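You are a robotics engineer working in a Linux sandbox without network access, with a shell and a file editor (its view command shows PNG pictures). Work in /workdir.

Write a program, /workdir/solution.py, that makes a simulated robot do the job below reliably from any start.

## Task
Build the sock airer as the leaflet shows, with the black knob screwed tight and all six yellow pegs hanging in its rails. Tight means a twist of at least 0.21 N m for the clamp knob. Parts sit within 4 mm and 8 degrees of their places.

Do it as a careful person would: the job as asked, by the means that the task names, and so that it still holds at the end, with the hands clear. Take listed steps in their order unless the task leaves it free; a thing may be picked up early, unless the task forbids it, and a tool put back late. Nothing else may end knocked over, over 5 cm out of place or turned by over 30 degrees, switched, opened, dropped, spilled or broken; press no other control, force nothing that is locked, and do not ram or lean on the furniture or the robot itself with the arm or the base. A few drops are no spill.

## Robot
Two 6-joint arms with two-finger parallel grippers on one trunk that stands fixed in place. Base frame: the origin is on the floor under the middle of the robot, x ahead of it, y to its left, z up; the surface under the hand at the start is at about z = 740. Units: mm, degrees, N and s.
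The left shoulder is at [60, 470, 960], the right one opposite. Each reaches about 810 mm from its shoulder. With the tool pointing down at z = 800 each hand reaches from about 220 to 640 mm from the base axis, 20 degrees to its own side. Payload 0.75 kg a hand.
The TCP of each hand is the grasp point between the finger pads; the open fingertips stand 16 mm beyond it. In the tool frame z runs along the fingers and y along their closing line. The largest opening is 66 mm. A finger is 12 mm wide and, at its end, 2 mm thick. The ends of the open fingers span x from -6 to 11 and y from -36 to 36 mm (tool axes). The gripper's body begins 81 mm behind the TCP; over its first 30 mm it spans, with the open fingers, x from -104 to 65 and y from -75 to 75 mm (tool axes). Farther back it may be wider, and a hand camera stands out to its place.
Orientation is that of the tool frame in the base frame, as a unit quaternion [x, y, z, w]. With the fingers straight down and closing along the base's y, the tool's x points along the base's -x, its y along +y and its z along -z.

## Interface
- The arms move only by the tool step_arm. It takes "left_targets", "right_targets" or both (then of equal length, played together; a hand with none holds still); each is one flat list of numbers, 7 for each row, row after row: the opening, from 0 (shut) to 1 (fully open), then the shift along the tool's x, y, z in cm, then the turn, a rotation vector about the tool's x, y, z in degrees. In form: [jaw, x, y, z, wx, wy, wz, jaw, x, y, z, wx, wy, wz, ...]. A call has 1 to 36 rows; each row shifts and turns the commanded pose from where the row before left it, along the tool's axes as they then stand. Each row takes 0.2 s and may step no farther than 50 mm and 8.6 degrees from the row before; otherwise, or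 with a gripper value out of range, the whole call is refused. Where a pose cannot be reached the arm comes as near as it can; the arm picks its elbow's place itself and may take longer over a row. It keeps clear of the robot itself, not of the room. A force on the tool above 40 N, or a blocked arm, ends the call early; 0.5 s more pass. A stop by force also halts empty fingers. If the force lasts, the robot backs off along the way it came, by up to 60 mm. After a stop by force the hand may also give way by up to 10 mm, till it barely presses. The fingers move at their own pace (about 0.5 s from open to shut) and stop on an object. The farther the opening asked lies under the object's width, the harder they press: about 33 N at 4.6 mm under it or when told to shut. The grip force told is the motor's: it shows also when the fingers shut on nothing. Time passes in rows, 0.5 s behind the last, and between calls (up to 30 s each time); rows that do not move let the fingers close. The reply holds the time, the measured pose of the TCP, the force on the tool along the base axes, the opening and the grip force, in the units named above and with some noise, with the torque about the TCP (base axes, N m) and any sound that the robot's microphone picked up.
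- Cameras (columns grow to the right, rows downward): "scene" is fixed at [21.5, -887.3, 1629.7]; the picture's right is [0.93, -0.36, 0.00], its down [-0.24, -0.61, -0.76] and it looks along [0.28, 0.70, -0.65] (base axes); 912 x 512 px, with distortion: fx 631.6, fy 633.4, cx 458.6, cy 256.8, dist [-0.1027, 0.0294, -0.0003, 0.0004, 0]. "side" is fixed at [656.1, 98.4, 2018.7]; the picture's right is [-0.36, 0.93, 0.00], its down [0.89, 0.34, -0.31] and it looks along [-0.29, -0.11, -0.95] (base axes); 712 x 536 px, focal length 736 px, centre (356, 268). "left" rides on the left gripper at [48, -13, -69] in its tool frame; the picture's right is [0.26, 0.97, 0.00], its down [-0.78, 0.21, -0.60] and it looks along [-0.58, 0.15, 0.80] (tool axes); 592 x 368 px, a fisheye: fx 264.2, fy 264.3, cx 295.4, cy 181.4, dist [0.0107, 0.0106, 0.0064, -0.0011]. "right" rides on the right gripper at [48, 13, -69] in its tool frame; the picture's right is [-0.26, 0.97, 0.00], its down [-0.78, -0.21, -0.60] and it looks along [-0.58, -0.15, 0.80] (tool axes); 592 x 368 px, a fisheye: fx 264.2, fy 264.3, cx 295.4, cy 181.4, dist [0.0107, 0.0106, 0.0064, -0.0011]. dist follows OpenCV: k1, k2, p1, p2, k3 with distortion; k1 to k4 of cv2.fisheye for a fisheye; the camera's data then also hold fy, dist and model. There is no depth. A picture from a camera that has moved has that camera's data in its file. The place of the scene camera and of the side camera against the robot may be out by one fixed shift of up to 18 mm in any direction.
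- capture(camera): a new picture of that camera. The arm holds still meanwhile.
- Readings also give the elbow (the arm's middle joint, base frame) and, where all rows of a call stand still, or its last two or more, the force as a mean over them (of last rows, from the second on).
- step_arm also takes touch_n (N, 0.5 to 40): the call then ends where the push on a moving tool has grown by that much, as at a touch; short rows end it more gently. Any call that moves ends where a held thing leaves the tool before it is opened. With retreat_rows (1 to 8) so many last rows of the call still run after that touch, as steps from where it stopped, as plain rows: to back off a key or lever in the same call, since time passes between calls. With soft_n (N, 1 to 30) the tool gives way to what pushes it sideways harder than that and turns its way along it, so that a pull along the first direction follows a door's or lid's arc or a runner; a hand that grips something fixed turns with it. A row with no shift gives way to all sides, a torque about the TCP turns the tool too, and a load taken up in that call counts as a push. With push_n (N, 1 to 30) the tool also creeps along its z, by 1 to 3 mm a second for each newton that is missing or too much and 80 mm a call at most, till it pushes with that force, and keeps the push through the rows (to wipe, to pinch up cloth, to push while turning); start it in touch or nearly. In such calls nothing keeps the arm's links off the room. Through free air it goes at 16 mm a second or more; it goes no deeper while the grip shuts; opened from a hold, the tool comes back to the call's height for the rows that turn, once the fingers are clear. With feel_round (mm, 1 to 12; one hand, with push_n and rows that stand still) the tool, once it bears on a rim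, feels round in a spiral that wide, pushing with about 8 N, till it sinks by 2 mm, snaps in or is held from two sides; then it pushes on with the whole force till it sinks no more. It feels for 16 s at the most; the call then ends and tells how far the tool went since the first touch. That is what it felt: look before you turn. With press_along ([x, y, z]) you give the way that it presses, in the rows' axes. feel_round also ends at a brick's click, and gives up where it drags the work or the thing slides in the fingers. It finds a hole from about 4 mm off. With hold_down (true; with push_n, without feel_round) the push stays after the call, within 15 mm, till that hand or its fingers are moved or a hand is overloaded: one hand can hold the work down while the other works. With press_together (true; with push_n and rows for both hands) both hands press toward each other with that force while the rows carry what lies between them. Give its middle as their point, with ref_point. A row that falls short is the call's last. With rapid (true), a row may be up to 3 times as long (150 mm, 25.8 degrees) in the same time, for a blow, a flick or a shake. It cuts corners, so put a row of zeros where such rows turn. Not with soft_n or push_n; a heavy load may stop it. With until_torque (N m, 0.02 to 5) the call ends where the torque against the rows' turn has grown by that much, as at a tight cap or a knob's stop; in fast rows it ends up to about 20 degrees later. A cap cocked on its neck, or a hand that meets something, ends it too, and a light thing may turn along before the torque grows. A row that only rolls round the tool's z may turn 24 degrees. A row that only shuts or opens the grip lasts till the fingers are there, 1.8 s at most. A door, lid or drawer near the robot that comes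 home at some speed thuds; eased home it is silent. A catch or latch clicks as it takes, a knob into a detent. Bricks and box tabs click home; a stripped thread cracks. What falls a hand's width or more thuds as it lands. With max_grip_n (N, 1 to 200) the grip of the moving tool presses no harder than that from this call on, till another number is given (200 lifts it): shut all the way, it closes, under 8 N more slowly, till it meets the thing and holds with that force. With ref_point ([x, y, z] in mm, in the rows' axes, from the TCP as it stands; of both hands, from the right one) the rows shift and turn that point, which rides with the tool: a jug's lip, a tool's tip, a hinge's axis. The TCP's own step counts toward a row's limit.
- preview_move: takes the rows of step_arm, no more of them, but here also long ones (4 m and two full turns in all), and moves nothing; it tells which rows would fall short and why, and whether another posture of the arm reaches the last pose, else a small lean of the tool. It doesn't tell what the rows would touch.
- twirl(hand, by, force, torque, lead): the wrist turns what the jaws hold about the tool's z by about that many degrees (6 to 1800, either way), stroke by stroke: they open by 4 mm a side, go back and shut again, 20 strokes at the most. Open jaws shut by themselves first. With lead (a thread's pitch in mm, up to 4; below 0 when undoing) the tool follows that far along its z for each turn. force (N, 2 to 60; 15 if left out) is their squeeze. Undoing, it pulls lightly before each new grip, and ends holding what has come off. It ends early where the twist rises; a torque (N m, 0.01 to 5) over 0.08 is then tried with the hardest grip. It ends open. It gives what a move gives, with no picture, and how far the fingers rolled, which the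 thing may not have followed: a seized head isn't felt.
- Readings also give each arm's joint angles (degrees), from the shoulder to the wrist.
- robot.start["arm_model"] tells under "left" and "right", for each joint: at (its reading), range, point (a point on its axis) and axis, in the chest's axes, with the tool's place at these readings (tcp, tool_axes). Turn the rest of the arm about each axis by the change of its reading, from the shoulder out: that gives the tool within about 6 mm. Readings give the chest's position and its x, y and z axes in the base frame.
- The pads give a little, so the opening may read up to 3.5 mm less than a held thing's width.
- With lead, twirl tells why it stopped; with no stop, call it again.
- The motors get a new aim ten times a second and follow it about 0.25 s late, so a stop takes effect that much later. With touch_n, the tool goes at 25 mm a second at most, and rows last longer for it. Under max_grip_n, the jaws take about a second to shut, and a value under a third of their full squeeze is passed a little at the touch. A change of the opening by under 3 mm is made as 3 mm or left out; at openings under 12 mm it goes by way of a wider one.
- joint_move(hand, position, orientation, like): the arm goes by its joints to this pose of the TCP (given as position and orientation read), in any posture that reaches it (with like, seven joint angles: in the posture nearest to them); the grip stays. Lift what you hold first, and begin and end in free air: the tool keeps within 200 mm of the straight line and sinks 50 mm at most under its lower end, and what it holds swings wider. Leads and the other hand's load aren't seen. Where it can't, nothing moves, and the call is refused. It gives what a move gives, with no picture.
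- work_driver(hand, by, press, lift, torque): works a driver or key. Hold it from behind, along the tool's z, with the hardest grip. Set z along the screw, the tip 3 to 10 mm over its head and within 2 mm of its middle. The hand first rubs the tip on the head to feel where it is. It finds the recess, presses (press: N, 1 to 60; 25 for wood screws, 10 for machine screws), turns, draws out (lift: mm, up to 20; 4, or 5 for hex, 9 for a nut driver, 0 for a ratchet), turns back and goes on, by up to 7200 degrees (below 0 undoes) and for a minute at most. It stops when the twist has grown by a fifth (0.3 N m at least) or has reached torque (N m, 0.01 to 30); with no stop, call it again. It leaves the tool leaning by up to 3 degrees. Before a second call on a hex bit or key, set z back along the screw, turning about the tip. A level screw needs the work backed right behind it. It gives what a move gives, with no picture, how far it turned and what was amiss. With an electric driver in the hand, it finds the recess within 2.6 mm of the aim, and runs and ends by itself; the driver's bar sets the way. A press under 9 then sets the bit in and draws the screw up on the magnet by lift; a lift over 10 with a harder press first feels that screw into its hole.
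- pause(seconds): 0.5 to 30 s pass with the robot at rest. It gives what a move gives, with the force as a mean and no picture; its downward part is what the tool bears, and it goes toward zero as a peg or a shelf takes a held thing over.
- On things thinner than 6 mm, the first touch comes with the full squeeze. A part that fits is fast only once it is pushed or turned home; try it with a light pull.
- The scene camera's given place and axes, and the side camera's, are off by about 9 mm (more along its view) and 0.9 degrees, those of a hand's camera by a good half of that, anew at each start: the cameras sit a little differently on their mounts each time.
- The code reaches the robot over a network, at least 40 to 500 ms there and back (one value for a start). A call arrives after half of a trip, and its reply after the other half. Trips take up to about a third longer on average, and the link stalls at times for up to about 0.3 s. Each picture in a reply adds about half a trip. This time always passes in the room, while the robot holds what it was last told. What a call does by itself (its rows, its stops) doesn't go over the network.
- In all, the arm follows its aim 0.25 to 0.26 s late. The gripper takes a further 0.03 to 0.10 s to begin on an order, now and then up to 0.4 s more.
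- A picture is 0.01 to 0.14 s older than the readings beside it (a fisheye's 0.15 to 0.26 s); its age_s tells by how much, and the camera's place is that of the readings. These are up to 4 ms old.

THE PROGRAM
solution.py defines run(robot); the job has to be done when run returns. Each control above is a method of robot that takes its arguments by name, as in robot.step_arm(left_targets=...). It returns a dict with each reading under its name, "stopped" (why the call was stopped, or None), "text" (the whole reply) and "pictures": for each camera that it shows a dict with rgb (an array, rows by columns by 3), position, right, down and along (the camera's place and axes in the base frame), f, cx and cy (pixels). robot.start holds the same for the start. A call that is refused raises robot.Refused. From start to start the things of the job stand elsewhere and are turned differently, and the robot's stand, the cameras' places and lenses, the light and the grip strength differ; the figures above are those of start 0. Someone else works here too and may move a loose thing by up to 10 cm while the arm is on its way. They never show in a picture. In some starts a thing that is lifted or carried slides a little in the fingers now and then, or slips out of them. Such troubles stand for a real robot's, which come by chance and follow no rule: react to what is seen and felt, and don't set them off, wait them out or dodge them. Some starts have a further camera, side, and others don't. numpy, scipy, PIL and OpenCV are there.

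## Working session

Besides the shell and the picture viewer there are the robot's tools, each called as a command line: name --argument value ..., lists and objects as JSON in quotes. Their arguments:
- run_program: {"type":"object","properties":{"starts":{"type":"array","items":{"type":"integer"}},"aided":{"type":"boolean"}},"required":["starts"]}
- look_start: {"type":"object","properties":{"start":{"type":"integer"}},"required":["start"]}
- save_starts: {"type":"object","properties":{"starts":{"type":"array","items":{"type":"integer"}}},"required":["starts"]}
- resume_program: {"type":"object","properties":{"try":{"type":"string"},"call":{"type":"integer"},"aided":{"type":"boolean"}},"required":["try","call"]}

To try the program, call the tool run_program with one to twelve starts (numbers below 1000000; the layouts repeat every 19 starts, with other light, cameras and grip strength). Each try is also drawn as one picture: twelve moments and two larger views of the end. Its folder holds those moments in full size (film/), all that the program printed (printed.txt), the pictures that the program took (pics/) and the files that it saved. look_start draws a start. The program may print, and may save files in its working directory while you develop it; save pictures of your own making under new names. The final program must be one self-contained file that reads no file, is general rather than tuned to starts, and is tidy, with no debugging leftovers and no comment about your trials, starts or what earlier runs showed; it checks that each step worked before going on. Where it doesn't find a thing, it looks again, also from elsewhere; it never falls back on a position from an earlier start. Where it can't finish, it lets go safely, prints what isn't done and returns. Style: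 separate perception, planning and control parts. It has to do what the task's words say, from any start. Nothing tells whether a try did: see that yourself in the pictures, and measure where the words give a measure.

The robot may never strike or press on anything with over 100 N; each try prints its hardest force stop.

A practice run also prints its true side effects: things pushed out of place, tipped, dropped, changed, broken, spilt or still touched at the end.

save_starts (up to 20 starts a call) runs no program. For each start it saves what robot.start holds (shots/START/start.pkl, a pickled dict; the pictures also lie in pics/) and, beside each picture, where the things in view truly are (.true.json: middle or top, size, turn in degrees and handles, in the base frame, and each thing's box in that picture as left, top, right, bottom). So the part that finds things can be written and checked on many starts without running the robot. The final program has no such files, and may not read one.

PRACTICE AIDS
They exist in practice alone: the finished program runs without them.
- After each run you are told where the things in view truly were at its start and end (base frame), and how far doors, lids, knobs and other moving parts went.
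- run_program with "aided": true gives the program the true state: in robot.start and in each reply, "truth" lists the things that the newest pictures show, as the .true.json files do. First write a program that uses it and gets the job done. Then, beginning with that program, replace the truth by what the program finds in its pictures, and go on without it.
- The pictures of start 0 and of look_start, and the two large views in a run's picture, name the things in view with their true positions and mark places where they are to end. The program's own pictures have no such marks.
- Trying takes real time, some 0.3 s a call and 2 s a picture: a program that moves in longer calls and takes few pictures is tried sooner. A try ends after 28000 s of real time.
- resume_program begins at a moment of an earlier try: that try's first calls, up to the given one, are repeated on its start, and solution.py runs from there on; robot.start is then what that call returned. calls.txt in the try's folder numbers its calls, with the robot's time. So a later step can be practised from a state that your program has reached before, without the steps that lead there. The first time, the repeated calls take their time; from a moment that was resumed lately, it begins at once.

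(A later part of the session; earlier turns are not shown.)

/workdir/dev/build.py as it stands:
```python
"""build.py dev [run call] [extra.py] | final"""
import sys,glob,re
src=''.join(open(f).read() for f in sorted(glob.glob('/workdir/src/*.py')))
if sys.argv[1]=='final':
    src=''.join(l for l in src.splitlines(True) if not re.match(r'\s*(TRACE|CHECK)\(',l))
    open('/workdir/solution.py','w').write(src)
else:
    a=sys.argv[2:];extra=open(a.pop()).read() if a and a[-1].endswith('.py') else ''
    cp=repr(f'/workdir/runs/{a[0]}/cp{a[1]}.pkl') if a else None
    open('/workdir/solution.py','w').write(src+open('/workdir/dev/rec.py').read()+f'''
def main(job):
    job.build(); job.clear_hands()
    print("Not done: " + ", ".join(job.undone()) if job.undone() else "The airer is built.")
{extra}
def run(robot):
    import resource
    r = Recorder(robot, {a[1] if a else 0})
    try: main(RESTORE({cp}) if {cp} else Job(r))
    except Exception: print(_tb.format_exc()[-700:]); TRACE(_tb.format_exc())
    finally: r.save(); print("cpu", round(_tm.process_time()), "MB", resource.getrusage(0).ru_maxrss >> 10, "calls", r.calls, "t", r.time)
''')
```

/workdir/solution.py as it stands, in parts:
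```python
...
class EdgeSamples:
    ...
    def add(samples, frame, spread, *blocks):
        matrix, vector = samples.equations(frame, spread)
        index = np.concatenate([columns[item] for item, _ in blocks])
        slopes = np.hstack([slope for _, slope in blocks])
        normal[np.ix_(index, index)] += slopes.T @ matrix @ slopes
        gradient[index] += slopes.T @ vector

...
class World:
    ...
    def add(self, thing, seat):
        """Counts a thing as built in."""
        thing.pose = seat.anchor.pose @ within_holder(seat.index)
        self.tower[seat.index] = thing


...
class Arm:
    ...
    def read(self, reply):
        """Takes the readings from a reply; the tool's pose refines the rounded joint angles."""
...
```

```bash
cd /workdir && cat src/h_skills.py src/i_seating.py
```

```text
# ======================================================================================
# Control: taking things and putting them down
# ======================================================================================

PARKED = np.array([5.0, -25.0, 110.0, 0.0, 90.0, 0.0])
PEG_WIDTH_DIVIDE = 18.05  # The opening reads less than this on the narrow side of a peg's head, more on the wide one.


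def mirrored(joints, side):
    """Joint angles given for the left arm, for either arm."""
    return np.array(joints, float) * (MIRROR if side == "right" else 1)


def unhindered(stopped):
    if stopped:
        raise Trouble("the arm was stopped on its way")


def travel_to(arm, world, joints):
    arm.drift = np.eye(4)
    if joint_margin(joints) < -3:
        raise Trouble("a pose is out of reach")
    body = Body(arm.model, max(arm.opening, 66 * arm.jaw), arm.load)
    path = plan_path(body, world.obstacles(), arm.joints, joints)
    if path is None:
        raise Trouble("there is no clear path")
    unhindered(arm.follow(path[1:], 22 if arm.load else 36, learn=False))
    if np.abs(arm.joints - joints).max() > 1.5:  # The robot has shifted the commanded pose of its own accord.
        arm.take_over(arm.command)


def park(arm, world):
    if travel(arm.joints, mirrored(PARKED, arm.side)) > 60:
        travel_to(arm, world, mirrored(PARKED, arm.side))


def close_in(arm, goal, tolerance):
    for _ in range(3):
        unhindered(arm.glide(goal))
        if gap(arm.tool(), goal)[0] < tolerance or arm.force[2] > 14:
            break


def look_at(arm, world, thing):
    """Corrects what is known of a loose thing by a close look."""
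    view, before = arm.look(), thing.pose
    support = see_loose(view, thing, world.things)
    TRACE("look at", thing.kind, support, to_twist(inverse(before) @ thing.pose), view=view, things=world.things)
    if support < DOUBTFUL:
        thing.pose = before
        raise Trouble(f"the {thing.kind} is not where it was")


def watch_load(arm, view):
    if arm.load and see_held(view, arm.load) < DOUBTFUL - 0.1:
        TRACE("lost", view=view, things=[Thing(arm.load.kind, view.tool @ arm.load.pose)])
        raise Trouble(f"the {arm.load.kind} is not to be seen in the fingers")


def glance(arm, world, schedule, reach=(12, 24)):
    """Takes a picture, and corrects by it the held part, the tower, and where the hand is.

    Returns the view, how much of the tower should be in sight, and the support for it.
    """
    view = arm.look()
    watch_load(arm, view)
    in_sight = tower_in_sight([view], world.tower, world.things).sum()
    support = see_tower([view], world.tower, world.things, schedule, reach) if in_sight > 15 else 0.0
    if support > DOUBTFUL:
        arm.drift = view.tool @ inverse(arm.model.tool(view.joints))
    TRACE("watch", in_sight, support, to_twist(inverse(arm.model.tool(view.joints)) @ view.tool)[:3], np.array([heading(t.pose[:3, 0]) for t in stack_of(world.tower)][:5]), view=view, things=list(world.tower.values()) + ([Thing(arm.load.kind, view.tool @ arm.load.pose)] if arm.load else []))
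    return view, in_sight, support


def grip(arm, world, thing, grasp):
    """Closes the fingers on a thing, after a close look at it."""
    planned = thing.pose_in_grip() @ grasp.pose
    arm.jaw = grasp.opening / 66
    travel_to(arm, world, arm.model.joints(planned @ shift(z=-BACK_OFF)))
    unhindered(arm.glide(planned @ shift(z=15 - BACK_OFF)))
    look_at(arm, world, thing)
    tool = thing.pose_in_grip() @ grasp.pose
    distance, angle = gap(planned, tool)
    if distance > 8 or angle > 12:
        raise Rethink(f"the {thing.kind} lies differently")
    close_in(arm, tool @ shift(z=-8), 2)
    unhindered(arm.glide(tool))
    offset = to_twist(inverse(arm.tool()) @ tool)
    arm.set_opening(0)
    TRACE("gripped", thing.kind, arm.opening, grasp.width, offset)
    if not -3.6 < arm.opening - grasp.width < 2:
        withdraw(arm, grasp.opening)
        raise Trouble(f"the fingers missed the {thing.kind}")
    if thing.kind == "peg" and (arm.opening > PEG_WIDTH_DIVIDE) != (grasp.width > 19):
        withdraw(arm, grasp.opening)
        thing.pose = thing.pose @ turn("z", 90)
        raise Rethink("the peg lies the other way round")
    world.things.remove(thing)
    arm.origin = thing.pose
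    arm.load, arm.grasp = Thing(thing.kind, from_twist(offset * [1, 0, 1, 0, 1, 0]) @ inverse(grasp.pose)), grasp


def pick(arm, world, thing, grasp):
    grip(arm, world, thing, grasp)
    unhindered(arm.glide(shift(z=rise_of(thing)) @ arm.tool(), learn=False))


def withdraw(arm, opening):
    arm.set_opening(opening)
    arm.glide(arm.tool() @ shift(z=-BACK_OFF), pace=12, learn=False)


def let_go(arm, world):
    arm.relax()
    thing, arm.load = Thing(arm.load.kind, arm.tool() @ arm.load.pose), None
    world.things.append(thing)
    withdraw(arm, arm.grasp.opening)
    return thing


def hold_at(arm, pose):
    """The pose of the tool that has the held thing at a pose."""
    return pose @ inverse(arm.load.pose)


def miss(arm, pose):
    """The twist from a pose to that of the held thing."""
    return to_twist(inverse(pose) @ arm.tool() @ arm.load.pose)


def put_down(arm, world, goal):
    travel_to(arm, world, arm.model.joints(hold_at(arm, shift(z=rise_of(Thing(arm.load.kind, goal))) @ goal)))
    view = arm.look()
    see_held(view, arm.load)
    TRACE("over place", view=view, things=[Thing(arm.load.kind, view.tool @ arm.load.pose)])
    close_in(arm, hold_at(arm, shift(z=8) @ goal), 2)
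    arm.glide(hold_at(arm, shift(z=-1.5) @ goal), pace=4, learn=False)
    TRACE("down", miss(arm, goal))
    if miss(arm, goal)[2] > 7:
        raise Trouble(f"something lies under the {arm.load.kind}")
    thing = let_go(arm, world)
    thing.pose = shift(*(thing.middle() - carry(goal, thing.shape.middle[None])[0])[:2]) @ goal
    look_at(arm, world, thing)


def slide_base(arm, world, base, grasp, goal):
    """Drags the base over the table, taking some of its weight."""
    grip(arm, world, base, grasp)
    way = way_of_base(base.pose, goal)
    ahead = shift(*4 * unit(goal[:3, 3] - base.pose[:3, 3]))
    stopped = arm.glide(*hold_at(arm, shift(z=16) @ np.array([*way, ahead @ goal])), pace=4, learn=False)
    TRACE("slid", stopped, miss(arm, goal), arm.force)
    base = let_go(arm, world)
    base.pose = felt = shift(*base.pose[:2, 3], TABLE_Z) @ turn("z", heading(base.pose[:3, 0]))
    look_at(arm, world, base)
    turned = to_twist(inverse(felt) @ base.pose)[5]
    base.pose = base.pose @ turn("z", -np.clip(0.7 * turned, -2, 2))


def shove(arm, world, start, end):
    """Pushes the shut fingers from one pose to another."""
    arm.jaw = 0.0
    travel_to(arm, world, arm.model.joints(start @ shift(z=-BACK_OFF)))
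    close_in(arm, start @ shift(z=-8), 2)
    arm.glide(start, end, pace=5, learn=False)
    withdraw(arm, 0)


def may_be_lifted(arm, world):
    """The base is too heavy for that, and a knob on its thread would bring the post along."""
    held = Thing(arm.load.kind, arm.tool() @ arm.load.pose)
    is_on_thread = held.kind == "knob" and POST in world.tower and world.tower[POST].distance(held.middle()[None])[0] < 10.5
    return held.kind != "base" and not is_on_thread


def put_aside(arm, world):
    """Puts down the load on some free place other than the one under it, after a look at the load and at the airer."""
    held = Thing(arm.load.kind, arm.tool() @ arm.load.pose)
    if Body(arm.model, arm.opening, arm.load).clearance(world.obstacles(), arm.joints) < 10:
        arm.glide(shift(z=rise_of(held)) @ arm.tool(), learn=False)
    view = arm.look()
    see_held(view, arm.load, 63 * (arm.grasp.width < grasps_of(held.kind)[3].min()))
    if len(world.tower) == 1 and tower_in_sight([view], world.tower, world.things).sum() > 60:
        see_tower([view], world.tower, world.things, WIDE, (110, 0))
    held.pose = shift(z=TABLE_Z - held.lowest()) @ held.pose
    place = place_for_load(arm.model, arm.load, arm.grasp.opening, world.obstacles().plus(held))
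    put_down(arm, world, arm.origin if place is None else place)


def empty_hand(arm, world):
    """Puts down whatever the hand holds, and gets the hand clear of the things."""
    if arm.load and may_be_lifted(arm, world):
        put_aside(arm, world)
    elif arm.load:
        let_go(arm, world)
    elif Body(arm.model, arm.opening).clearance(world.obstacles(), arm.joints) < 5:
        withdraw(arm, min(arm.opening + 13, 66) if arm.jaw == 0 else arm.opening)


def drop_load(arm, world):
    if arm.load:
        let_go(arm, world)


# ======================================================================================
# Control: seating the parts and screwing the knob tight
# ======================================================================================

# How a part finds its hole: how much it leans, and how far inside the hole its lowest corner is aimed; the steps of
# edging it on (how far past the hole's corner, with how much twist); how far it sinks once it is in; the depths at
# which it is then set upright, and the twists tried at each. The knob has the hole itself, so it leans the other way.
Start = collections.namedtuple("Start", "lean inset steps sinking depths twists")
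STARTS = {
    "post": Start(4.5, 3.0, [(-1.7, 0), (-0.4, 0), (0.9, 0), (2.2, 0), (3.4, 0), (4, 1.5), (4.5, -1.5), (5, 3), (5.5, -3), (6, 0)],
                  3.6, (10, 16), (0, 2, -2)),
    "peg": Start(7.0, 2.0, [(1.25 * k - 0.75, 0) for k in range(8)], 3.6, (10, 16), (0,)),
    "knob": Start(-6.0, 1.8, [(0.7 * k - 1, 0) for k in range(9)], 1.7, (6.5,), (0, 5)),
}
TIGHT, FIRM = 0.25, 0.32


def watch_tower(arm, world, schedule=NARROW):
    """A glance at the tower, which may tell nothing if the fingers and their load hide most of it."""
    view, in_sight, support = glance(arm, world, schedule)
    if in_sight > 120 and support < DOUBTFUL:
        raise Trouble("the airer is not where it was")
    return view


def watch_hole(arm, world, seat):
    """Corrects where the hand is by the edges round a hole alone."""
    view, mouth = arm.look(), seat.pose(ENTRY[seat.kind])[:3, 3]
    view.camera, view.tool = arm.drift @ view.camera, arm.drift @ view.tool
    height = carry(view.tool, arm.load.pose[None, :3, 3])[0, 2]
    watch_load(arm, view)
    holder, support = see_detail(view, seat.anchor, mouth, 34, world.things)
    if support > DOUBTFUL:
        sight = (view.camera[:3, 3] - mouth) / (view.camera[2, 3] - mouth[2])
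        arm.drift = seat.anchor.pose @ inverse(holder) @ arm.drift
        arm.drift = shift(*sight * (height - (arm.tool() @ arm.load.pose)[2, 3])) @ arm.drift
    TRACE("hole", support, miss(arm, seat.pose(ENTRY[seat.kind])), view=view, things=[Thing(seat.anchor.kind, holder), Thing(arm.load.kind, view.tool @ arm.load.pose)])


def look_past_load(arm, world, seat):
    """Brings the held part near its seat, where it hides little of the tower, and looks; if need be from elsewhere too."""
    offsets = np.array(list(itertools.product((0, 22, -22, 45, -45), (0, 22, -22, 45, -45), (0, 20))))
    joints = arm.model.joints(shift(*offsets.T) @ hold_at(arm, seat.pose(ENTRY[seat.kind] + 18)))
    room = Body(arm.model, arm.opening, arm.load).clearance(world.obstacles(), joints)
    merits = np.full(len(joints), -np.inf)
    for k in np.nonzero((joint_margin(joints) > 1) & (room > 3))[0]:
        in_sight = tower_in_sight([arm.imagine(joints[k])], world.tower, world.things)
        merits[k] = np.log(np.sqrt(np.minimum(in_sight, 100)).sum() + 1) - length(offsets[k]) / 110
    for _ in range(3):
        k = merits.argmax()
        travel_to(arm, world, joints[k])
        TRACE("look past", offsets[k], merits[k])
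        if glance(arm, world, WIDE)[2] > DOUBTFUL:
            return
        merits[length(offsets - offsets[k]) < 35] -= 1
    raise Trouble("the airer is not where it was")


def hover(arm, place, tolerance, look):
    """Brings the held part to `place(6)`, just over the point of first touch, and checks that by looks."""
    for is_looking in (True, True, False, False):
        unhindered(arm.approach(hold_at(arm, place(18)), hold_at(arm, place(6))))
        if is_looking:
            look()
        TRACE("hover", miss(arm, place(6)))
        if length(miss(arm, place(6))[:2]) < tolerance:
            break


def aside(attempt):
    """A small shift of the aim, another one for each attempt after the second."""
    return shift(*turn("z", 137 * attempt)[:3, 0] * 1.2 * (attempt > 1))


def start_on_stud(arm, world, seat, attempt):
    """Lowers the part straight over the post's tip, and tells whether it went on."""
    entry = ENTRY[seat.kind]
    hover(arm, lambda height: seat.pose(entry + height) @ aside(attempt), 0.9, lambda: watch_tower(arm, world))
    for depth, least in ((7, 2), (13, 8)):
        arm.glide(hold_at(arm, seat.pose(entry - depth) @ aside(attempt)), pace=4, learn=False)
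        watch_tower(arm, world, WIDE)
        TRACE("sunk", miss(arm, seat.pose(entry)), arm.force)
        if miss(arm, seat.pose(entry))[2] > -least:
            return False
    return True


def leaning(kind, corner):
    """The turn that makes one corner of an upright part's foot its lowest."""
    return from_twist(np.array([0, 0, 0, -corner[1], corner[0], 0]) * STARTS[kind].lean)


def ranked_corners(arm, world, mouth):
    """The corners of a hole, the best first to edge a part toward.

    The wrist should not swing the part downward, and the airer has least play outward and clockwise.
    """
    outward = unit((mouth[:3, 3] - SHOULDERS[arm.side]) * [1, 1, 0])
    spoke = (mouth[:3, 3] - world.tower[0].pose[:3, 3]) * [1, 1, 0]

    def cost(corner):
        tool, way = hold_at(arm, mouth @ leaning(arm.load.kind, corner)), mouth[:3, :3] @ corner
        rise = way @ outward * (tool[:3, 2] @ outward)
        return min(strain(arm.model, tool, 20), 30) + 6 * max(-rise, 0) + 3 * (way @ spoke < -20) + 3 * (np.cross(spoke, way)[2] > 20)

    return sorted((X + Y, X - Y, Y - X, -X - Y), key=cost)


def start_leaning(arm, world, seat, attempt):
    """Dips the leaning part's lowest corner into the hole, and edges it to the hole's corner. Tells whether it sank in."""
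    kind, start = seat.kind, STARTS[seat.kind]
    corner, inset = ranked_corners(arm, world, seat.pose(ENTRY[kind]))[attempt // 2 % 3], start.inset + attempt % 2
    hover(arm, lambda height: seat.pose(ENTRY[kind] + height + 1) @ shift(*-inset * corner) @ leaning(kind, corner), 1.3,
          lambda: watch_hole(arm, world, seat) if kind == "peg" else watch_tower(arm, world))
    mouth, aim = seat.pose(ENTRY[kind]), arm.joints
    swings, spin = arm.swings(arm.load.pose[:3, 3])
    first, steps, is_blocked, rim = miss(arm, mouth)[2], [(-inset, 0), *start.steps], False, 0.0
    for _ in range(20):
        offset, steps = miss(arm, mouth)[:3], steps[is_blocked:]
        if is_blocked and kind == "knob":  # It sinks too little to be judged by its height alone.
            rim = max(rim, offset[2] - 0.5)
        if offset[2] < rim - start.sinking - 0.6 or is_blocked and offset @ corner > 10 or not steps:
            break
        way = mouth[:3, :3] @ ((inset + steps[0][0]) * corner + (offset[2] - first - 2) * Z)
        is_blocked = not arm.tap(aim + way @ swings + steps[0][1] * spin, is_blocked)
        TRACE("tap", steps[0], miss(arm, mouth)[:3] * (corner + Z), miss(arm, mouth)[5], shoulder_torque(arm))
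    return miss(arm, mouth)[2] < rim - start.sinking and set_upright(arm, world, seat)


def set_upright(arm, world, seat):
    """Stands a part up that leans in its hole, pushing it on, and tells whether it went deeper."""
    start, mouth = STARTS[seat.kind], seat.pose(ENTRY[seat.kind])
    arm.drift = mouth @ from_twist(miss(arm, mouth) * [-0.5, -0.5, 0, 0, 0, -1]) @ inverse(mouth) @ arm.drift
    for depth in start.depths:
        for twist in start.twists:
            arm.glide(hold_at(arm, mouth @ shift(z=-depth) @ turn("z", twist)), pace=4, learn=False)
            if seat.kind == "knob":
                watch_tower(arm, world, WIDE)
            TRACE("upright", miss(arm, mouth), shoulder_torque(arm))
            if miss(arm, mouth)[2] < 4.5 - depth:
                break
        else:
            return False
    return True


def comes_free(arm, world, seat):
    """Lifts a part that seems not to have gone in. A knob that its thread has caught brings the post along, and is put back."""
    low = arm.tool()
    arm.glide(shift(z=12 - miss(arm, seat.pose(ENTRY[seat.kind]))[2]) @ low, learn=False)
    if seat.kind != "knob":
        watch_tower(arm, world, WIDE)
        return True
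    lifted = glance(arm, world, WIDE, (0, 0))[2]
    if lifted > SURE:
        return True
    arm.glide(low, pace=4, learn=False)
    return glance(arm, world, WIDE)[2] < lifted + 0.12


def insert(arm, world, seat):
    """Seats the held part, lets go of it, and makes sure that it is home."""
    look_past_load(arm, world, seat)
    for attempt in range(4 if seat.kind == "post" else 7):
        entered = (start_leaning if seat.kind in STARTS else start_on_stud)(arm, world, seat, attempt)
        TRACE("RESULT", seat.kind, seat.index, attempt, entered, arm.side, arm.joints.round())
        if entered:
            break
        if not comes_free(arm, world, seat):
            set_upright(arm, world, seat)
            break
    else:
        raise Trouble(f"the {seat.kind} does not go in")
    if seat.kind != "knob":
        arm.glide(hold_at(arm, seat.pose(1 if seat.kind == "peg" else -2)), pace=4, learn=False)
        TRACE("lowered", miss(arm, seat.pose()), arm.force)
    part = let_go(arm, world)
    part.pose = seat.pose(6 * (seat.kind == "knob"))
    view = watch_tower(arm, world, WIDE)
    lift, support = see_lift([view], part, seat.pose(), ENTRY[seat.kind], world.things)
    TRACE("SEATED", seat.kind, lift, support, view=view, things=[part])
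    if support < DOUBTFUL:
        raise Trouble(f"the {seat.kind} is not in its seat")
    if not is_home(seat.kind, lift):
        raise Trouble(f"the {seat.kind} is stuck above its seat")
    world.add(part, seat)


def over_knob(arm, world, height):
    """The upright pose of the tool that has the pads at a height over the disc, with the hand turned far back."""
    centre = carry(world.tower[POST].pose @ within_holder(KNOB), Z[None] * (height + PAD[2]))[0]
    tool = shift(*centre) @ POINTING_DOWN
    return tool @ turn("z", -140 - arm.model.joints(tool)[5])


def fresh_grip(arm, angle):
    arm.set_opening(44)
    arm.roll(angle, 23)
    arm.set_opening(0)
    if abs(arm.opening - GRIPS["knob"][2]) > 3.6:
        raise Trouble("the fingers missed the knob")


def tighten(arm, idle):
    """Turns the knob on slowly, with new grips in case one slips, and returns the greatest twist beyond that of a free turn."""
    twist = 0.0
    for angle in (-60, -38, -16):
        fresh_grip(arm, angle)
        for _ in range(4):
            arm.roll(arm.command[5] + 3, 1)
            twist = max(twist, abs(arm.torque[2]) - idle)
            TRACE("tighten", arm.joints[5], arm.torque[2], idle, arm.opening)
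            if twist > FIRM:
                return twist
    return twist


def screw_knob(arm, world):
    """Runs the knob down its thread stroke by stroke, tightens it, and makes sure that it lies on the disc."""
    arm.jaw = 1.0
    travel_to(arm, world, arm.model.joints(over_knob(arm, world, 50)))
    for height in (40, 15, 15):
        watch_tower(arm, world, WIDE)
        unhindered(arm.approach(over_knob(arm, world, height + 15), over_knob(arm, world, height)))
    TRACE("over knob", to_twist(inverse(over_knob(arm, world, 15)) @ arm.tool()))
    arm.relax()
    idle, twist = [], 0.0
    for _ in range(14):
        fresh_grip(arm, -150)
        stopped = arm.roll(150, 12, until_torque=0.15)
        TRACE("stroke", stopped, arm.opening, arm.joints[5], arm.torque, to_twist(inverse(over_knob(arm, world, 15)) @ arm.tool())[:3])
        if stopped:
            twist = tighten(arm, np.median(idle or [0.05]))
        else:
            idle.append(abs(arm.torque[2]))
        if twist > TIGHT:
            break
    withdraw(arm, 44)
    knob, seat = world.tower[KNOB], world.seats(KNOB)[0]
    view = watch_tower(arm, world, WIDE)
    lift, support = see_lift([view], Thing("knob", knob.pose), seat.pose(), ENTRY["knob"], world.obstacles().without(knob).things)
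    TRACE("KNOB", twist, lift, support)
    if twist <= TIGHT or lift > KNOB_HOME:
        raise Trouble("the knob is not screwed home")
```

```bash
cd /workdir && cat src/j_job.py; cat dev/rec.py
```

```text
# ======================================================================================
# The job
# ======================================================================================

# Joint angles of the left arm and openings with which its camera sees the whole table; the right arm mirrors them.
SURVEY = [([-60, 0, 100, 5, 76, -53], 33), ([-56, 28, 62, 20, 75, -100], 66), ([-37, 41, 39, -14, 86, -135], 66),
          ([-29, 36, 45, 0, 86, -2], 12), ([-32, 35, 48, 11, 86, 134], 33), ([-11, 35, 46, 2, 99, 67], 66),
          ([15, 7, 90, -13, 90, 116], 50), ([-20, -21, 122, 11, 88, 51], 66)]
MOST_TROUBLES, MOST_REPEATS, MOST_RETHINKS, MOST_STEPS = 14, 5, 8, 160


class Job:
    """Decides what to do next from what is known, and does it."""

    def __init__(self, robot):
        self.arms = {side: Arm(robot, side) for side in SIDES}
        self.models = {side: arm.model for side, arm in self.arms.items()}
        self.world, self.is_known = None, False
        self.seatings, self.relays = {}, collections.Counter()
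        # The last three come of pictures that show too little to compute with.
        self.setbacks = (Trouble, robot.Refused, ValueError, LookupError, cv2.error)

    def go(self, arm, joints):
        """Moves an empty hand; before anything is known of the table, it stays high over it."""
        if self.world:
            travel_to(arm, self.world, joints)
        else:
            unhindered(arm.follow([joints], learn=False))

    def sweep(self):
        """Pictures of the whole table from both hands."""
        views = []
        self.go(self.arms["right"], mirrored(PARKED, "right"))
        for side, arm in self.arms.items():
            for joints, opening in SURVEY[::1 if side == "left" else -1]:
                joints = mirrored(joints, side)
                if not self.world or Body(arm.model, opening).clearance(self.world.obstacles(), joints) > 12:
                    arm.jaw = opening / 66
                    self.go(arm, joints)
                    views.append(arm.look())
            self.go(arm, mirrored(PARKED, side))
        return views

    def close_ups(self, points):
        """Pictures of places on the table from several sides."""
        views = []
        for point in points:
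            for side, joints in places_to_look_from(self.models, point, self.world.obstacles()):
                arm = self.arm_for(side)
                arm.jaw = 1.0
                travel_to(arm, self.world, joints)
                views.append(arm.look())
        return views

    def take_stock(self):
        """Finds out where everything is. What is not found is looked for again from close by."""
        views = self.sweep()
        if self.world is None:
            calibrate(views)
            self.world = World([], None)
        world = self.world
        survey(views, world)
        if world.missing(KIT):
            points = sorted(world.ground.strangers(), key=lambda point: abs(point[1]))[:len(world.missing(KIT)) + 1]
            survey(views + self.close_ups(points + [part.middle() for part in stack_of(world.tower)[-1:]]), world)
        self.seatings.clear()

    def arm_for(self, side):
        """One arm, once the other is out of the way."""
        for other, arm in self.arms.items():
            if other != side:
                park(arm, self.world)
        return self.arms[side]

    def relay(self, move):
        arm = self.arm_for(move.side)
        pick(arm, self.world, move.thing, move.grasp)
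        put_down(arm, self.world, move.goal)

    def slide(self, move):
        slide_base(self.arm_for(move.side), self.world, move.thing, move.grasp, move.goal)

    def seat(self, move):
        arm = self.arm_for(move.side)
        pick(arm, self.world, move.thing, move.grasp)
        insert(arm, self.world, move.goal)

    def seating(self, index):
        """The cost of seating a part once its turn has come, for each arm and grasp."""
        if index not in self.seatings:
            self.seatings[index] = seating_costs(self.models, self.world.seats(index), self.world.foreseen(index)).min(0)
        return self.seatings[index]

    def relay_for(self, thing, index):
        """The best move of a loose part to a place where it hinders nothing and is handy when its turn comes."""
        world = self.world
        way = [] if world.tower else way_of_base(world.loose("base")[0].pose, world.site)[::2]
        later = world.overhead(index).plus(*world.loose(), *[Thing("base", pose) for pose in way])
        move = best_relay(self.models, thing, self.seating(index), world.obstacles(), later)
        TRACE("relay for", thing.kind, index, thing.middle()[:2], move.cost, move.side, move.goal[:2, 3] if move.side else None)
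        return move

    def pairs(self, kind):
        """For the loose parts of a kind: the cost of seating each without a relay, the part, and its number."""
        world, indices = self.world, self.world.open_places(kind)
        pairs = pair_up(self.models, world.loose(kind), [self.seating(index) for index in indices], world.overhead(indices[0]))
        return [(cost, thing, indices[k]) for cost, thing, k in pairs]

    def set_aside(self, thing, depth=0):
        move = self.relay_for(thing, next(index for _, other, index in self.pairs(thing.kind) if other is thing))
        if np.isfinite(move.cost):
            self.relay(move)
        else:
            self.free(thing, lambda obstacles: taking_costs(self.models, thing, obstacles).min(), depth)

    def free(self, thing, cost_among, depth=0):
        """Makes a thing possible to handle: by moving a part that hinders, by a skewed grip, with less spare room, or by a push."""
        world, obstacles = self.world, self.world.obstacles()
        near = sorted((other for other in world.loose() if other is not thing and other.kind != "base"),
                      key=lambda other: other.distance(thing.middle()[None])[0])[:4]
        TRACE("free", thing.kind, [t.kind for t in near], depth, world.daring, thing.skew)
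        if np.isfinite(cost_among(obstacles.without(*near))):
            if depth <= 2 and np.isinf(cost_among(obstacles)):
                return self.set_aside(min(near, key=lambda other: cost_among(obstacles.without(other))), depth + 1)
        elif not thing.skew and thing.kind != "base":
            for thing.skew in (15, -15, 25, -25, 0):
                if thing.skew and np.isfinite(cost_among(obstacles.without(*near))):
                    raise Rethink(f"the {thing.kind} cannot be gripped squarely")
        if world.daring < 9:
            world.daring += 3
            raise Rethink("there is little room")
        world.daring = thing.skew = 0
        push = best_shove(self.models, thing, world.obstacles()) if thing.kind != "base" else None
        TRACE("shove", push and (push[0], push[1][:3, 3], push[2][:3, 3]))
        if push:
            shove(self.arm_for(push[0]), world, *push[1:])
        raise Trouble(f"the {thing.kind} could not be gripped where it lay")

    def choose_site(self):
        world, base = self.world, self.world.loose("base")[0]
        loose = [thing for thing in world.loose() if thing is not base]
        fixed = world.obstacles().without(*world.loose())
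        for site in rank_sites(self.models, base, loose, fixed)[:60:3]:
            if np.isfinite(best_slide(self.models, base, site, fixed).cost):
                return site
        raise Trouble("no room to build")

    def place_base(self):
        """One step toward having the base where both arms can work on it."""
        world, base = self.world, self.world.loose("base")[0]
        if world.site is None:
            world.site = self.choose_site()
            TRACE("site", base.pose[:2, 3], world.site[:2, 3], heading(world.site[:3, 0]))
        ways = base.pose @ symmetries("base")
        distances, angles = gap(world.site, ways)
        if max(distances[0], angles.min()) < 12 + 4 * max(self.relays[0] - 1, 0):
            base.pose = ways[angles.argmin()]
            world.tower[0] = base
            self.seatings.clear()
            return
        way = way_of_base(base.pose, world.site)[:, :2, 3]
        blockers = [thing for thing in world.loose() if thing is not base and lies_in_way(thing, way)]
        if blockers:
            return self.set_aside(min(blockers, key=lambda thing: taking_costs(self.models, thing, world.obstacles()).min()))
        move = best_slide(self.models, base, world.site, world.obstacles())
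        TRACE("slide", move.cost, move.side)
        if np.isfinite(move.cost):
            self.relays[0] += 1
            self.slide(move)
        else:
            self.free(base, lambda obstacles: best_slide(self.models, base, world.site, obstacles).cost)

    def lay_out(self):
        """Moves a small part that would be hard to get at, or to hand over, once the rails are up."""
        pairs = [pair for kind in ("peg", "knob", "disc") if self.world.loose(kind) for pair in self.pairs(kind)]
        for cost, thing, index in sorted(pairs, key=lambda pair: -pair[0]):
            if cost > self.seating(index).min() + 3 * RELAY_COST and self.relays[index] < (3 if cost < DEAD_END else 6):
                move = self.relay_for(thing, index)
                if move.cost < min(cost, DEAD_END):
                    self.relays[index] += 1
                    self.relay(move)
                    return True
        return False

    def add_part(self, kind):
        """One step toward having the next part of a kind in its seat."""
        world, models = self.world, self.models
        if KIT.index(kind) <= KIT.index("red rail") and self.lay_out():
            return
        obstacles, moves = world.obstacles(), []
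        for _, thing, index in self.pairs(kind):
            seats = world.seats(index)
            costs = seating_costs(models, seats, obstacles.without(thing)) + taking_costs(models, thing, obstacles)
            moves.append((cheapest(costs, thing, seats), index))
        move, index = min(moves, key=lambda entry: entry[0].cost)
        TRACE("direct", kind, index, move.thing.middle()[:2], move.cost, move.side)
        if move.cost > self.seating(index).min() + 2 * RELAY_COST:
            relays = [(self.relay_for(other.thing, k), k) for other, k in moves if other is move or np.isinf(move.cost)]
            relay, k = min(relays, key=lambda entry: entry[0].cost)
            if relay.cost + 2 * self.relays[k] < move.cost and self.relays[k] < 8:
                self.relays[k] += 1
                return self.relay(relay)
        if np.isfinite(move.cost):
            self.seat(move)
        else:
            self.free(move.thing, lambda others: taking_costs(models, move.thing, others).min())

    def screw(self):
        costs = {side: strain(arm.model, over_knob(arm, self.world, 15), 30) for side, arm in self.arms.items()}
        screw_knob(self.arm_for(min(costs, key=costs.get)), self.world)
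        self.world.is_tight = True

    def undone(self):
        """The steps of the leaflet that are still to do."""
        world = self.world or World([], None)
        steps = [KIT[index] for index in world.open_places()]
        if not world.is_tight:
            steps.insert(len([step for step in steps if step != "peg"]), "tightening")
        return steps

    def step(self):
        step = self.undone()[0]
        if step == "tightening":
            self.screw()
        elif not self.world.loose(step):
            raise Trouble(f"the {step} is not to be seen")
        elif step == "base":
            self.place_base()
        else:
            self.add_part(step)

    def clear_hands(self):
        """Gets both hands empty and clear; one that fails three times to put its load down just opens."""
        for arm in self.arms.values() if self.world else ():
            for action in (empty_hand, empty_hand, empty_hand, drop_load, park):
                try:
                    action(arm, self.world)
                except self.setbacks as trouble:
                    TRACE("TROUBLE clearing", str(trouble))
                    print("Trouble:", trouble)

    def advance(self):
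        """Does the next step, planning it anew as often as a close look shows things to be other than thought."""
        for _ in range(MOST_RETHINKS):
            try:
                self.step()
                self.world.daring = 0
                return
            except Rethink as news:
                TRACE("RETHINK", str(news))
                print("Planning anew:", news)
        raise Trouble("the plan keeps changing")

    def build(self):
        """Does step after step. After any trouble, and at the end, it frees the hands and looks over the table again."""
        troubles = []
        for _ in range(MOST_STEPS):
            CHECK(self)
            try:
                if not self.is_known:
                    self.clear_hands()
                    self.take_stock()
                    self.is_known = True
                elif self.undone():
                    self.advance()
                    self.is_known = bool(self.undone())
                else:
                    break
            except self.setbacks as trouble:
                print("Trouble:", trouble)
                TRACE("TROUBLE", str(trouble), type(trouble).__name__, [f.name for f in _tb.extract_tb(trouble.__traceback__)][2:])
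                troubles.append((str(trouble), self.undone()))
                self.is_known = False
                if len(troubles) > MOST_TROUBLES or troubles.count(troubles[-1]) > MOST_REPEATS:
                    break


def run(robot):
    job = Job(robot)
    job.build()
    job.clear_hands()
    print("Not done: " + ", ".join(job.undone()) if job.undone() else "The airer is built.")

# ---- dev only: recorder -------------------------------------------------------------
import pickle as _pk, time as _tm, traceback as _tb, os as _os, sys as _sys, io as _io
np.set_printoptions(suppress=True, linewidth=200, precision=2)
cv2.setNumThreads(1)
class _Stream:
    def __init__(s): s.f = open("log.pkl", "wb")
    def append(s, x): _pk.dump(x, s.f); s.f.flush()
class Recorder:
    now = None
    def __init__(s, robot, first=0):
        s._r = robot; s.start = robot.start; s.Refused = robot.Refused; s.calls = s.first = first; s.time = robot.start.get("time")
        s.log = _Stream(); s.log.append(("start", {}, s._strip(robot.start))); s.trace = open("trace.txt", "w", buffering=1); s.shots = 0; Recorder.now = s
    def _strip(s, rep):
        out = dict(rep)
        out["pictures"] = {k: dict(v, rgb=cv2.imencode(".png", v["rgb"], [cv2.IMWRITE_PNG_COMPRESSION, 1])[1]) for k, v in rep.get("pictures", {}).items()}
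        return out
    def note(s, tag, **kw): s.log.append(("note", dict(kw, tag=tag), None))
    def __getattr__(s, name):
        if name.startswith("__"): raise AttributeError(name)
        def call(**kw):
            s.calls += 1
            try: rep = getattr(s._r, name)(**kw)
            except s.Refused as e:
                s.log.append((name, kw, str(e))); TRACE("REFUSED", name, str(e)); raise
            s.time = rep.get("time", s.time)
            extra = [l for l in rep["text"].split("\n") if not l.startswith(("time", "left", "right", "chest", "stops so far"))]
            if extra and name != "capture": TRACE("says", name, extra)
            s.log.append((name, kw, s._strip(rep))); return rep
        return call
    def save(s): s.log.f.close()
def _draw(v, things, sc=2, gamma=.8):
    im = cv2.resize((255 * (v.image[..., ::-1] / 255) ** gamma).astype(np.uint8), None, fx=sc, fy=sc, interpolation=cv2.INTER_CUBIC)
    for t in things:
        s = EdgeSamples.of(v, t, things)
        if len(s.points) < 2: continue
        s.match(1)
        for p, o, w in zip(s.pixels, s.offsets, s.weights): cv2.circle(im, tuple(np.round(((p + .5) * sc - .5) * 16).astype(int)), int(7 * sc), (255, 0, 255) if w > 0 and abs(o) < .9 else (255, 255, 0), -1, cv2.LINE_AA, 4)
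    return im[::-1, ::-1].copy()
def TRACE(*a, view=None, things=()):
    r = Recorder.now
    if r is None: return
    tag = ""
    if view is not None:
        r.shots += 1; tag = " [v%03d]" % r.shots; cv2.imwrite("v%03d.jpg" % r.shots, _draw(view, list(things)), [cv2.IMWRITE_JPEG_QUALITY, 88])
        r.note("view", n=r.shots, call=r.calls, camera=view.camera.copy(), tool=view.tool.copy(), joints=view.joints, opening=view.opening, side=view.model.side, errors=view.model.errors.copy(), things=[(t.kind, t.pose.copy()) for t in things])
    print("%4d %6.1f %4.0f" % (r.calls, r.time, _tm.process_time()), *("%.2f" % x if isinstance(x, float) else x for x in a), tag, file=r.trace)
class _P(_pk.Pickler):
    def persistent_id(s, o):
        if isinstance(o, Recorder): return "robot"
        if o is Recorder.now.Refused: return "refused"
        if isinstance(o, np.ndarray) and o.shape == (368, 592, 3): return "rgb"
        if isinstance(o, Ground):
            if not hasattr(o, "path"):
                o.path = _os.path.abspath("ground%d.pkl" % Recorder.now.calls); _pk.dump(o.__dict__, open(o.path, "wb"))
            return "ground:" + o.path
        if isinstance(o, Shape): return "shape:" + next(k for k, v in SHAPES.items() if v is o)
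        if isinstance(o, type) and globals().get(o.__name__) is o: return "class:" + o.__name__
class _U(_pk.Unpickler):
    def persistent_load(s, p):
        if p == "refused": return Recorder.now.Refused if Recorder.now else KeyError
        if p == "rgb": return np.zeros((368, 592, 3), np.uint8)
        if p.startswith("ground:"):
            g = Ground.__new__(Ground); g.__dict__.update(_pk.load(open(p[7:], "rb"))); return g
        return Recorder.now if p == "robot" else SHAPES[p[6:]] if p.startswith("shape:") else globals()[p[6:]]
    def find_class(s, m, n): return globals()[n] if m == "__main__" else super().find_class(m, n)
def CHECK(state):
    r = Recorder.now
    if r.calls - r.first > 1400: raise SystemError("dev cap")
    _P(open("cp%d.pkl" % r.calls, "wb")).dump(state); TRACE("checkpoint", r.calls)
def RESTORE(path): return _U(open(path, "rb")).load()
def shoulder_torque(arm):
    return float(np.cross((arm.reading[:3, 3] - SHOULDERS[arm.side]) / 1000, arm.force) @ -turn("z", arm.joints[0])[:3, 1])
```

```bash
cd /workdir; cat dev/ed.py; python dev/build.py final && awk 'length>120' solution.py | wc -l && awk 'length>130' solution.py | wc -l && awk 'length>120 {print FILENAME":"FNR": "length}' src/*.py | wc -l; wc solution.py
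cat > dev/lint.py <<'EOF'
import ast,sys,builtins,collections,symtable
src=open('/workdir/solution.py').read(); tree=ast.parse(src)
loads=collections.Counter(); 
for n in ast.walk(tree):
    if isinstance(n,ast.Name) and isinstance(n.ctx,ast.Load): loads[n.id]+=1
    if isinstance(n,ast.Attribute) and isinstance(n.ctx,ast.Load): loads['.'+n.attr]+=1
top=set()
for n in tree.body:
    if isinstance(n,(ast.FunctionDef,ast.ClassDef)):
        if n.name in top: print('dup',n.name)
        top.add(n.name)
    elif isinstance(n,ast.Assign):
        for t in n.targets:
            for m in ast.walk(t):
                if isinstance(m,ast.Name):
                    if m.id in top: print('dup',m.id)
                    top.add(m.id)
    elif isinstance(n,(ast.Import,ast.ImportFrom)):
        for a in n.names: top.add((a.asname or a.name).split('.')[0])
print('unused top:',[t for t in top if not loads[t]])
for c in tree.body:
    if isinstance(c,ast.ClassDef):
        for f in c.body:
            if isinstance(f,ast.FunctionDef) and not f.name.startswith('__') and not loads['.'+f.name]: print('unused method',c.name,f.name)
for n in ast.walk(tree):
    if isinstance(n,ast.Attribute) and isinstance(n.ctx,ast.Store) and not loads['.'+n.attr]: print('unused attr',n.attr,n.lineno)
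for f in ast.walk(tree):
    if isinstance(f,ast.FunctionDef):
        st={m.id for m in ast.walk(f) if isinstance(m,ast.Name) and isinstance(m.ctx,ast.Store)}|{a.arg for a in f.args.args+f.args.kwonlyargs}
        ld={m.id for m in ast.walk(f) if isinstance(m,ast.Name) and isinstance(m.ctx,ast.Load)}
        u=st-ld-{'_','self'}
        if u: print('unused local',f.name,u)
def walk(t):
    for s in t.get_symbols():
        if s.is_global() and s.is_referenced() and s.get_name() not in top and not hasattr(builtins,s.get_name()): print('UNDEFINED',t.get_name(),s.get_name())
    for c in t.get_children(): walk(c)
walk(symtable.symtable(src,'s','exec'))
print('long',[(i+1,len(l)) for i,l in enumerate(src.split('\n')) if len(l)>120])
EOF
python dev/lint.py
```

```text
def sub(p,a,b,n=1):
    p='/workdir/src/'+p.removesuffix('.py')+'.py' if '/' not in p else p
    s=open(p).read();assert s.count(a)>=1,(p,a);open(p,'w').write(s.replace(a,b) if n==0 else s.replace(a,b,n))
def cut(p,start,end,new):
    p='/workdir/src/'+p.removesuffix('.py')+'.py' if '/' not in p else p
    s=open(p).read();a=s.index(start);b=s.index(end,a+1) if end else len(s);open(p,'w').write(s[:a]+new+s[b:])
74
15
82
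  2854  16872 141045 solution.py
unused top: ['run']
unused local colour_spots {'count'}
unused local see_held {'before'}
unused local slide_base {'stopped'}
unused local screw_knob {'support'}
UNDEFINED top part
UNDEFINED top x
UNDEFINED top k
long [(439, 126), (628, 134), (666, 130), (674, 122), (677, 121), (860, 126), (864, 124), (872, 132), (877, 124), (904, 126), (921, 124), (930, 123), (933, 124), (943, 130), (950, 130), (954, 124), (955, 131), (959, 121), (960, 127), (965, 123), (1002, 134), (1039, 122), (1055, 122), (1073, 128), (1088, 138), (1106, 123), (1156, 140), (1166, 122), (1182, 133), (1189, 126), (1192, 138), (1209, 125), (1327, 124), (1413, 123), (1493, 122), (1495, 122), (1502, 136), (1503, 124), (1613, 122), (1617, 123), (1627, 127), (1666, 123), (1681, 121), (1682, 128), (1741, 125), (1755, 125), (1769, 133), (1793, 125), (1838, 125), (1866, 123), (1874, 125), (1878, 126), (1881, 126), (1915, 134), (1930, 129), (1955, 138), (1959, 130), (1998, 129), (2087, 128), (2109, 121), (2317, 124), (2359, 131), (2389, 123), (2449, 134), (2455, 123), (2458, 121), (2491, 128), (2545, 128), (2578, 130), (2673, 121), (2687, 127), (2698, 132), (2742, 125), (2829, 121)]
```

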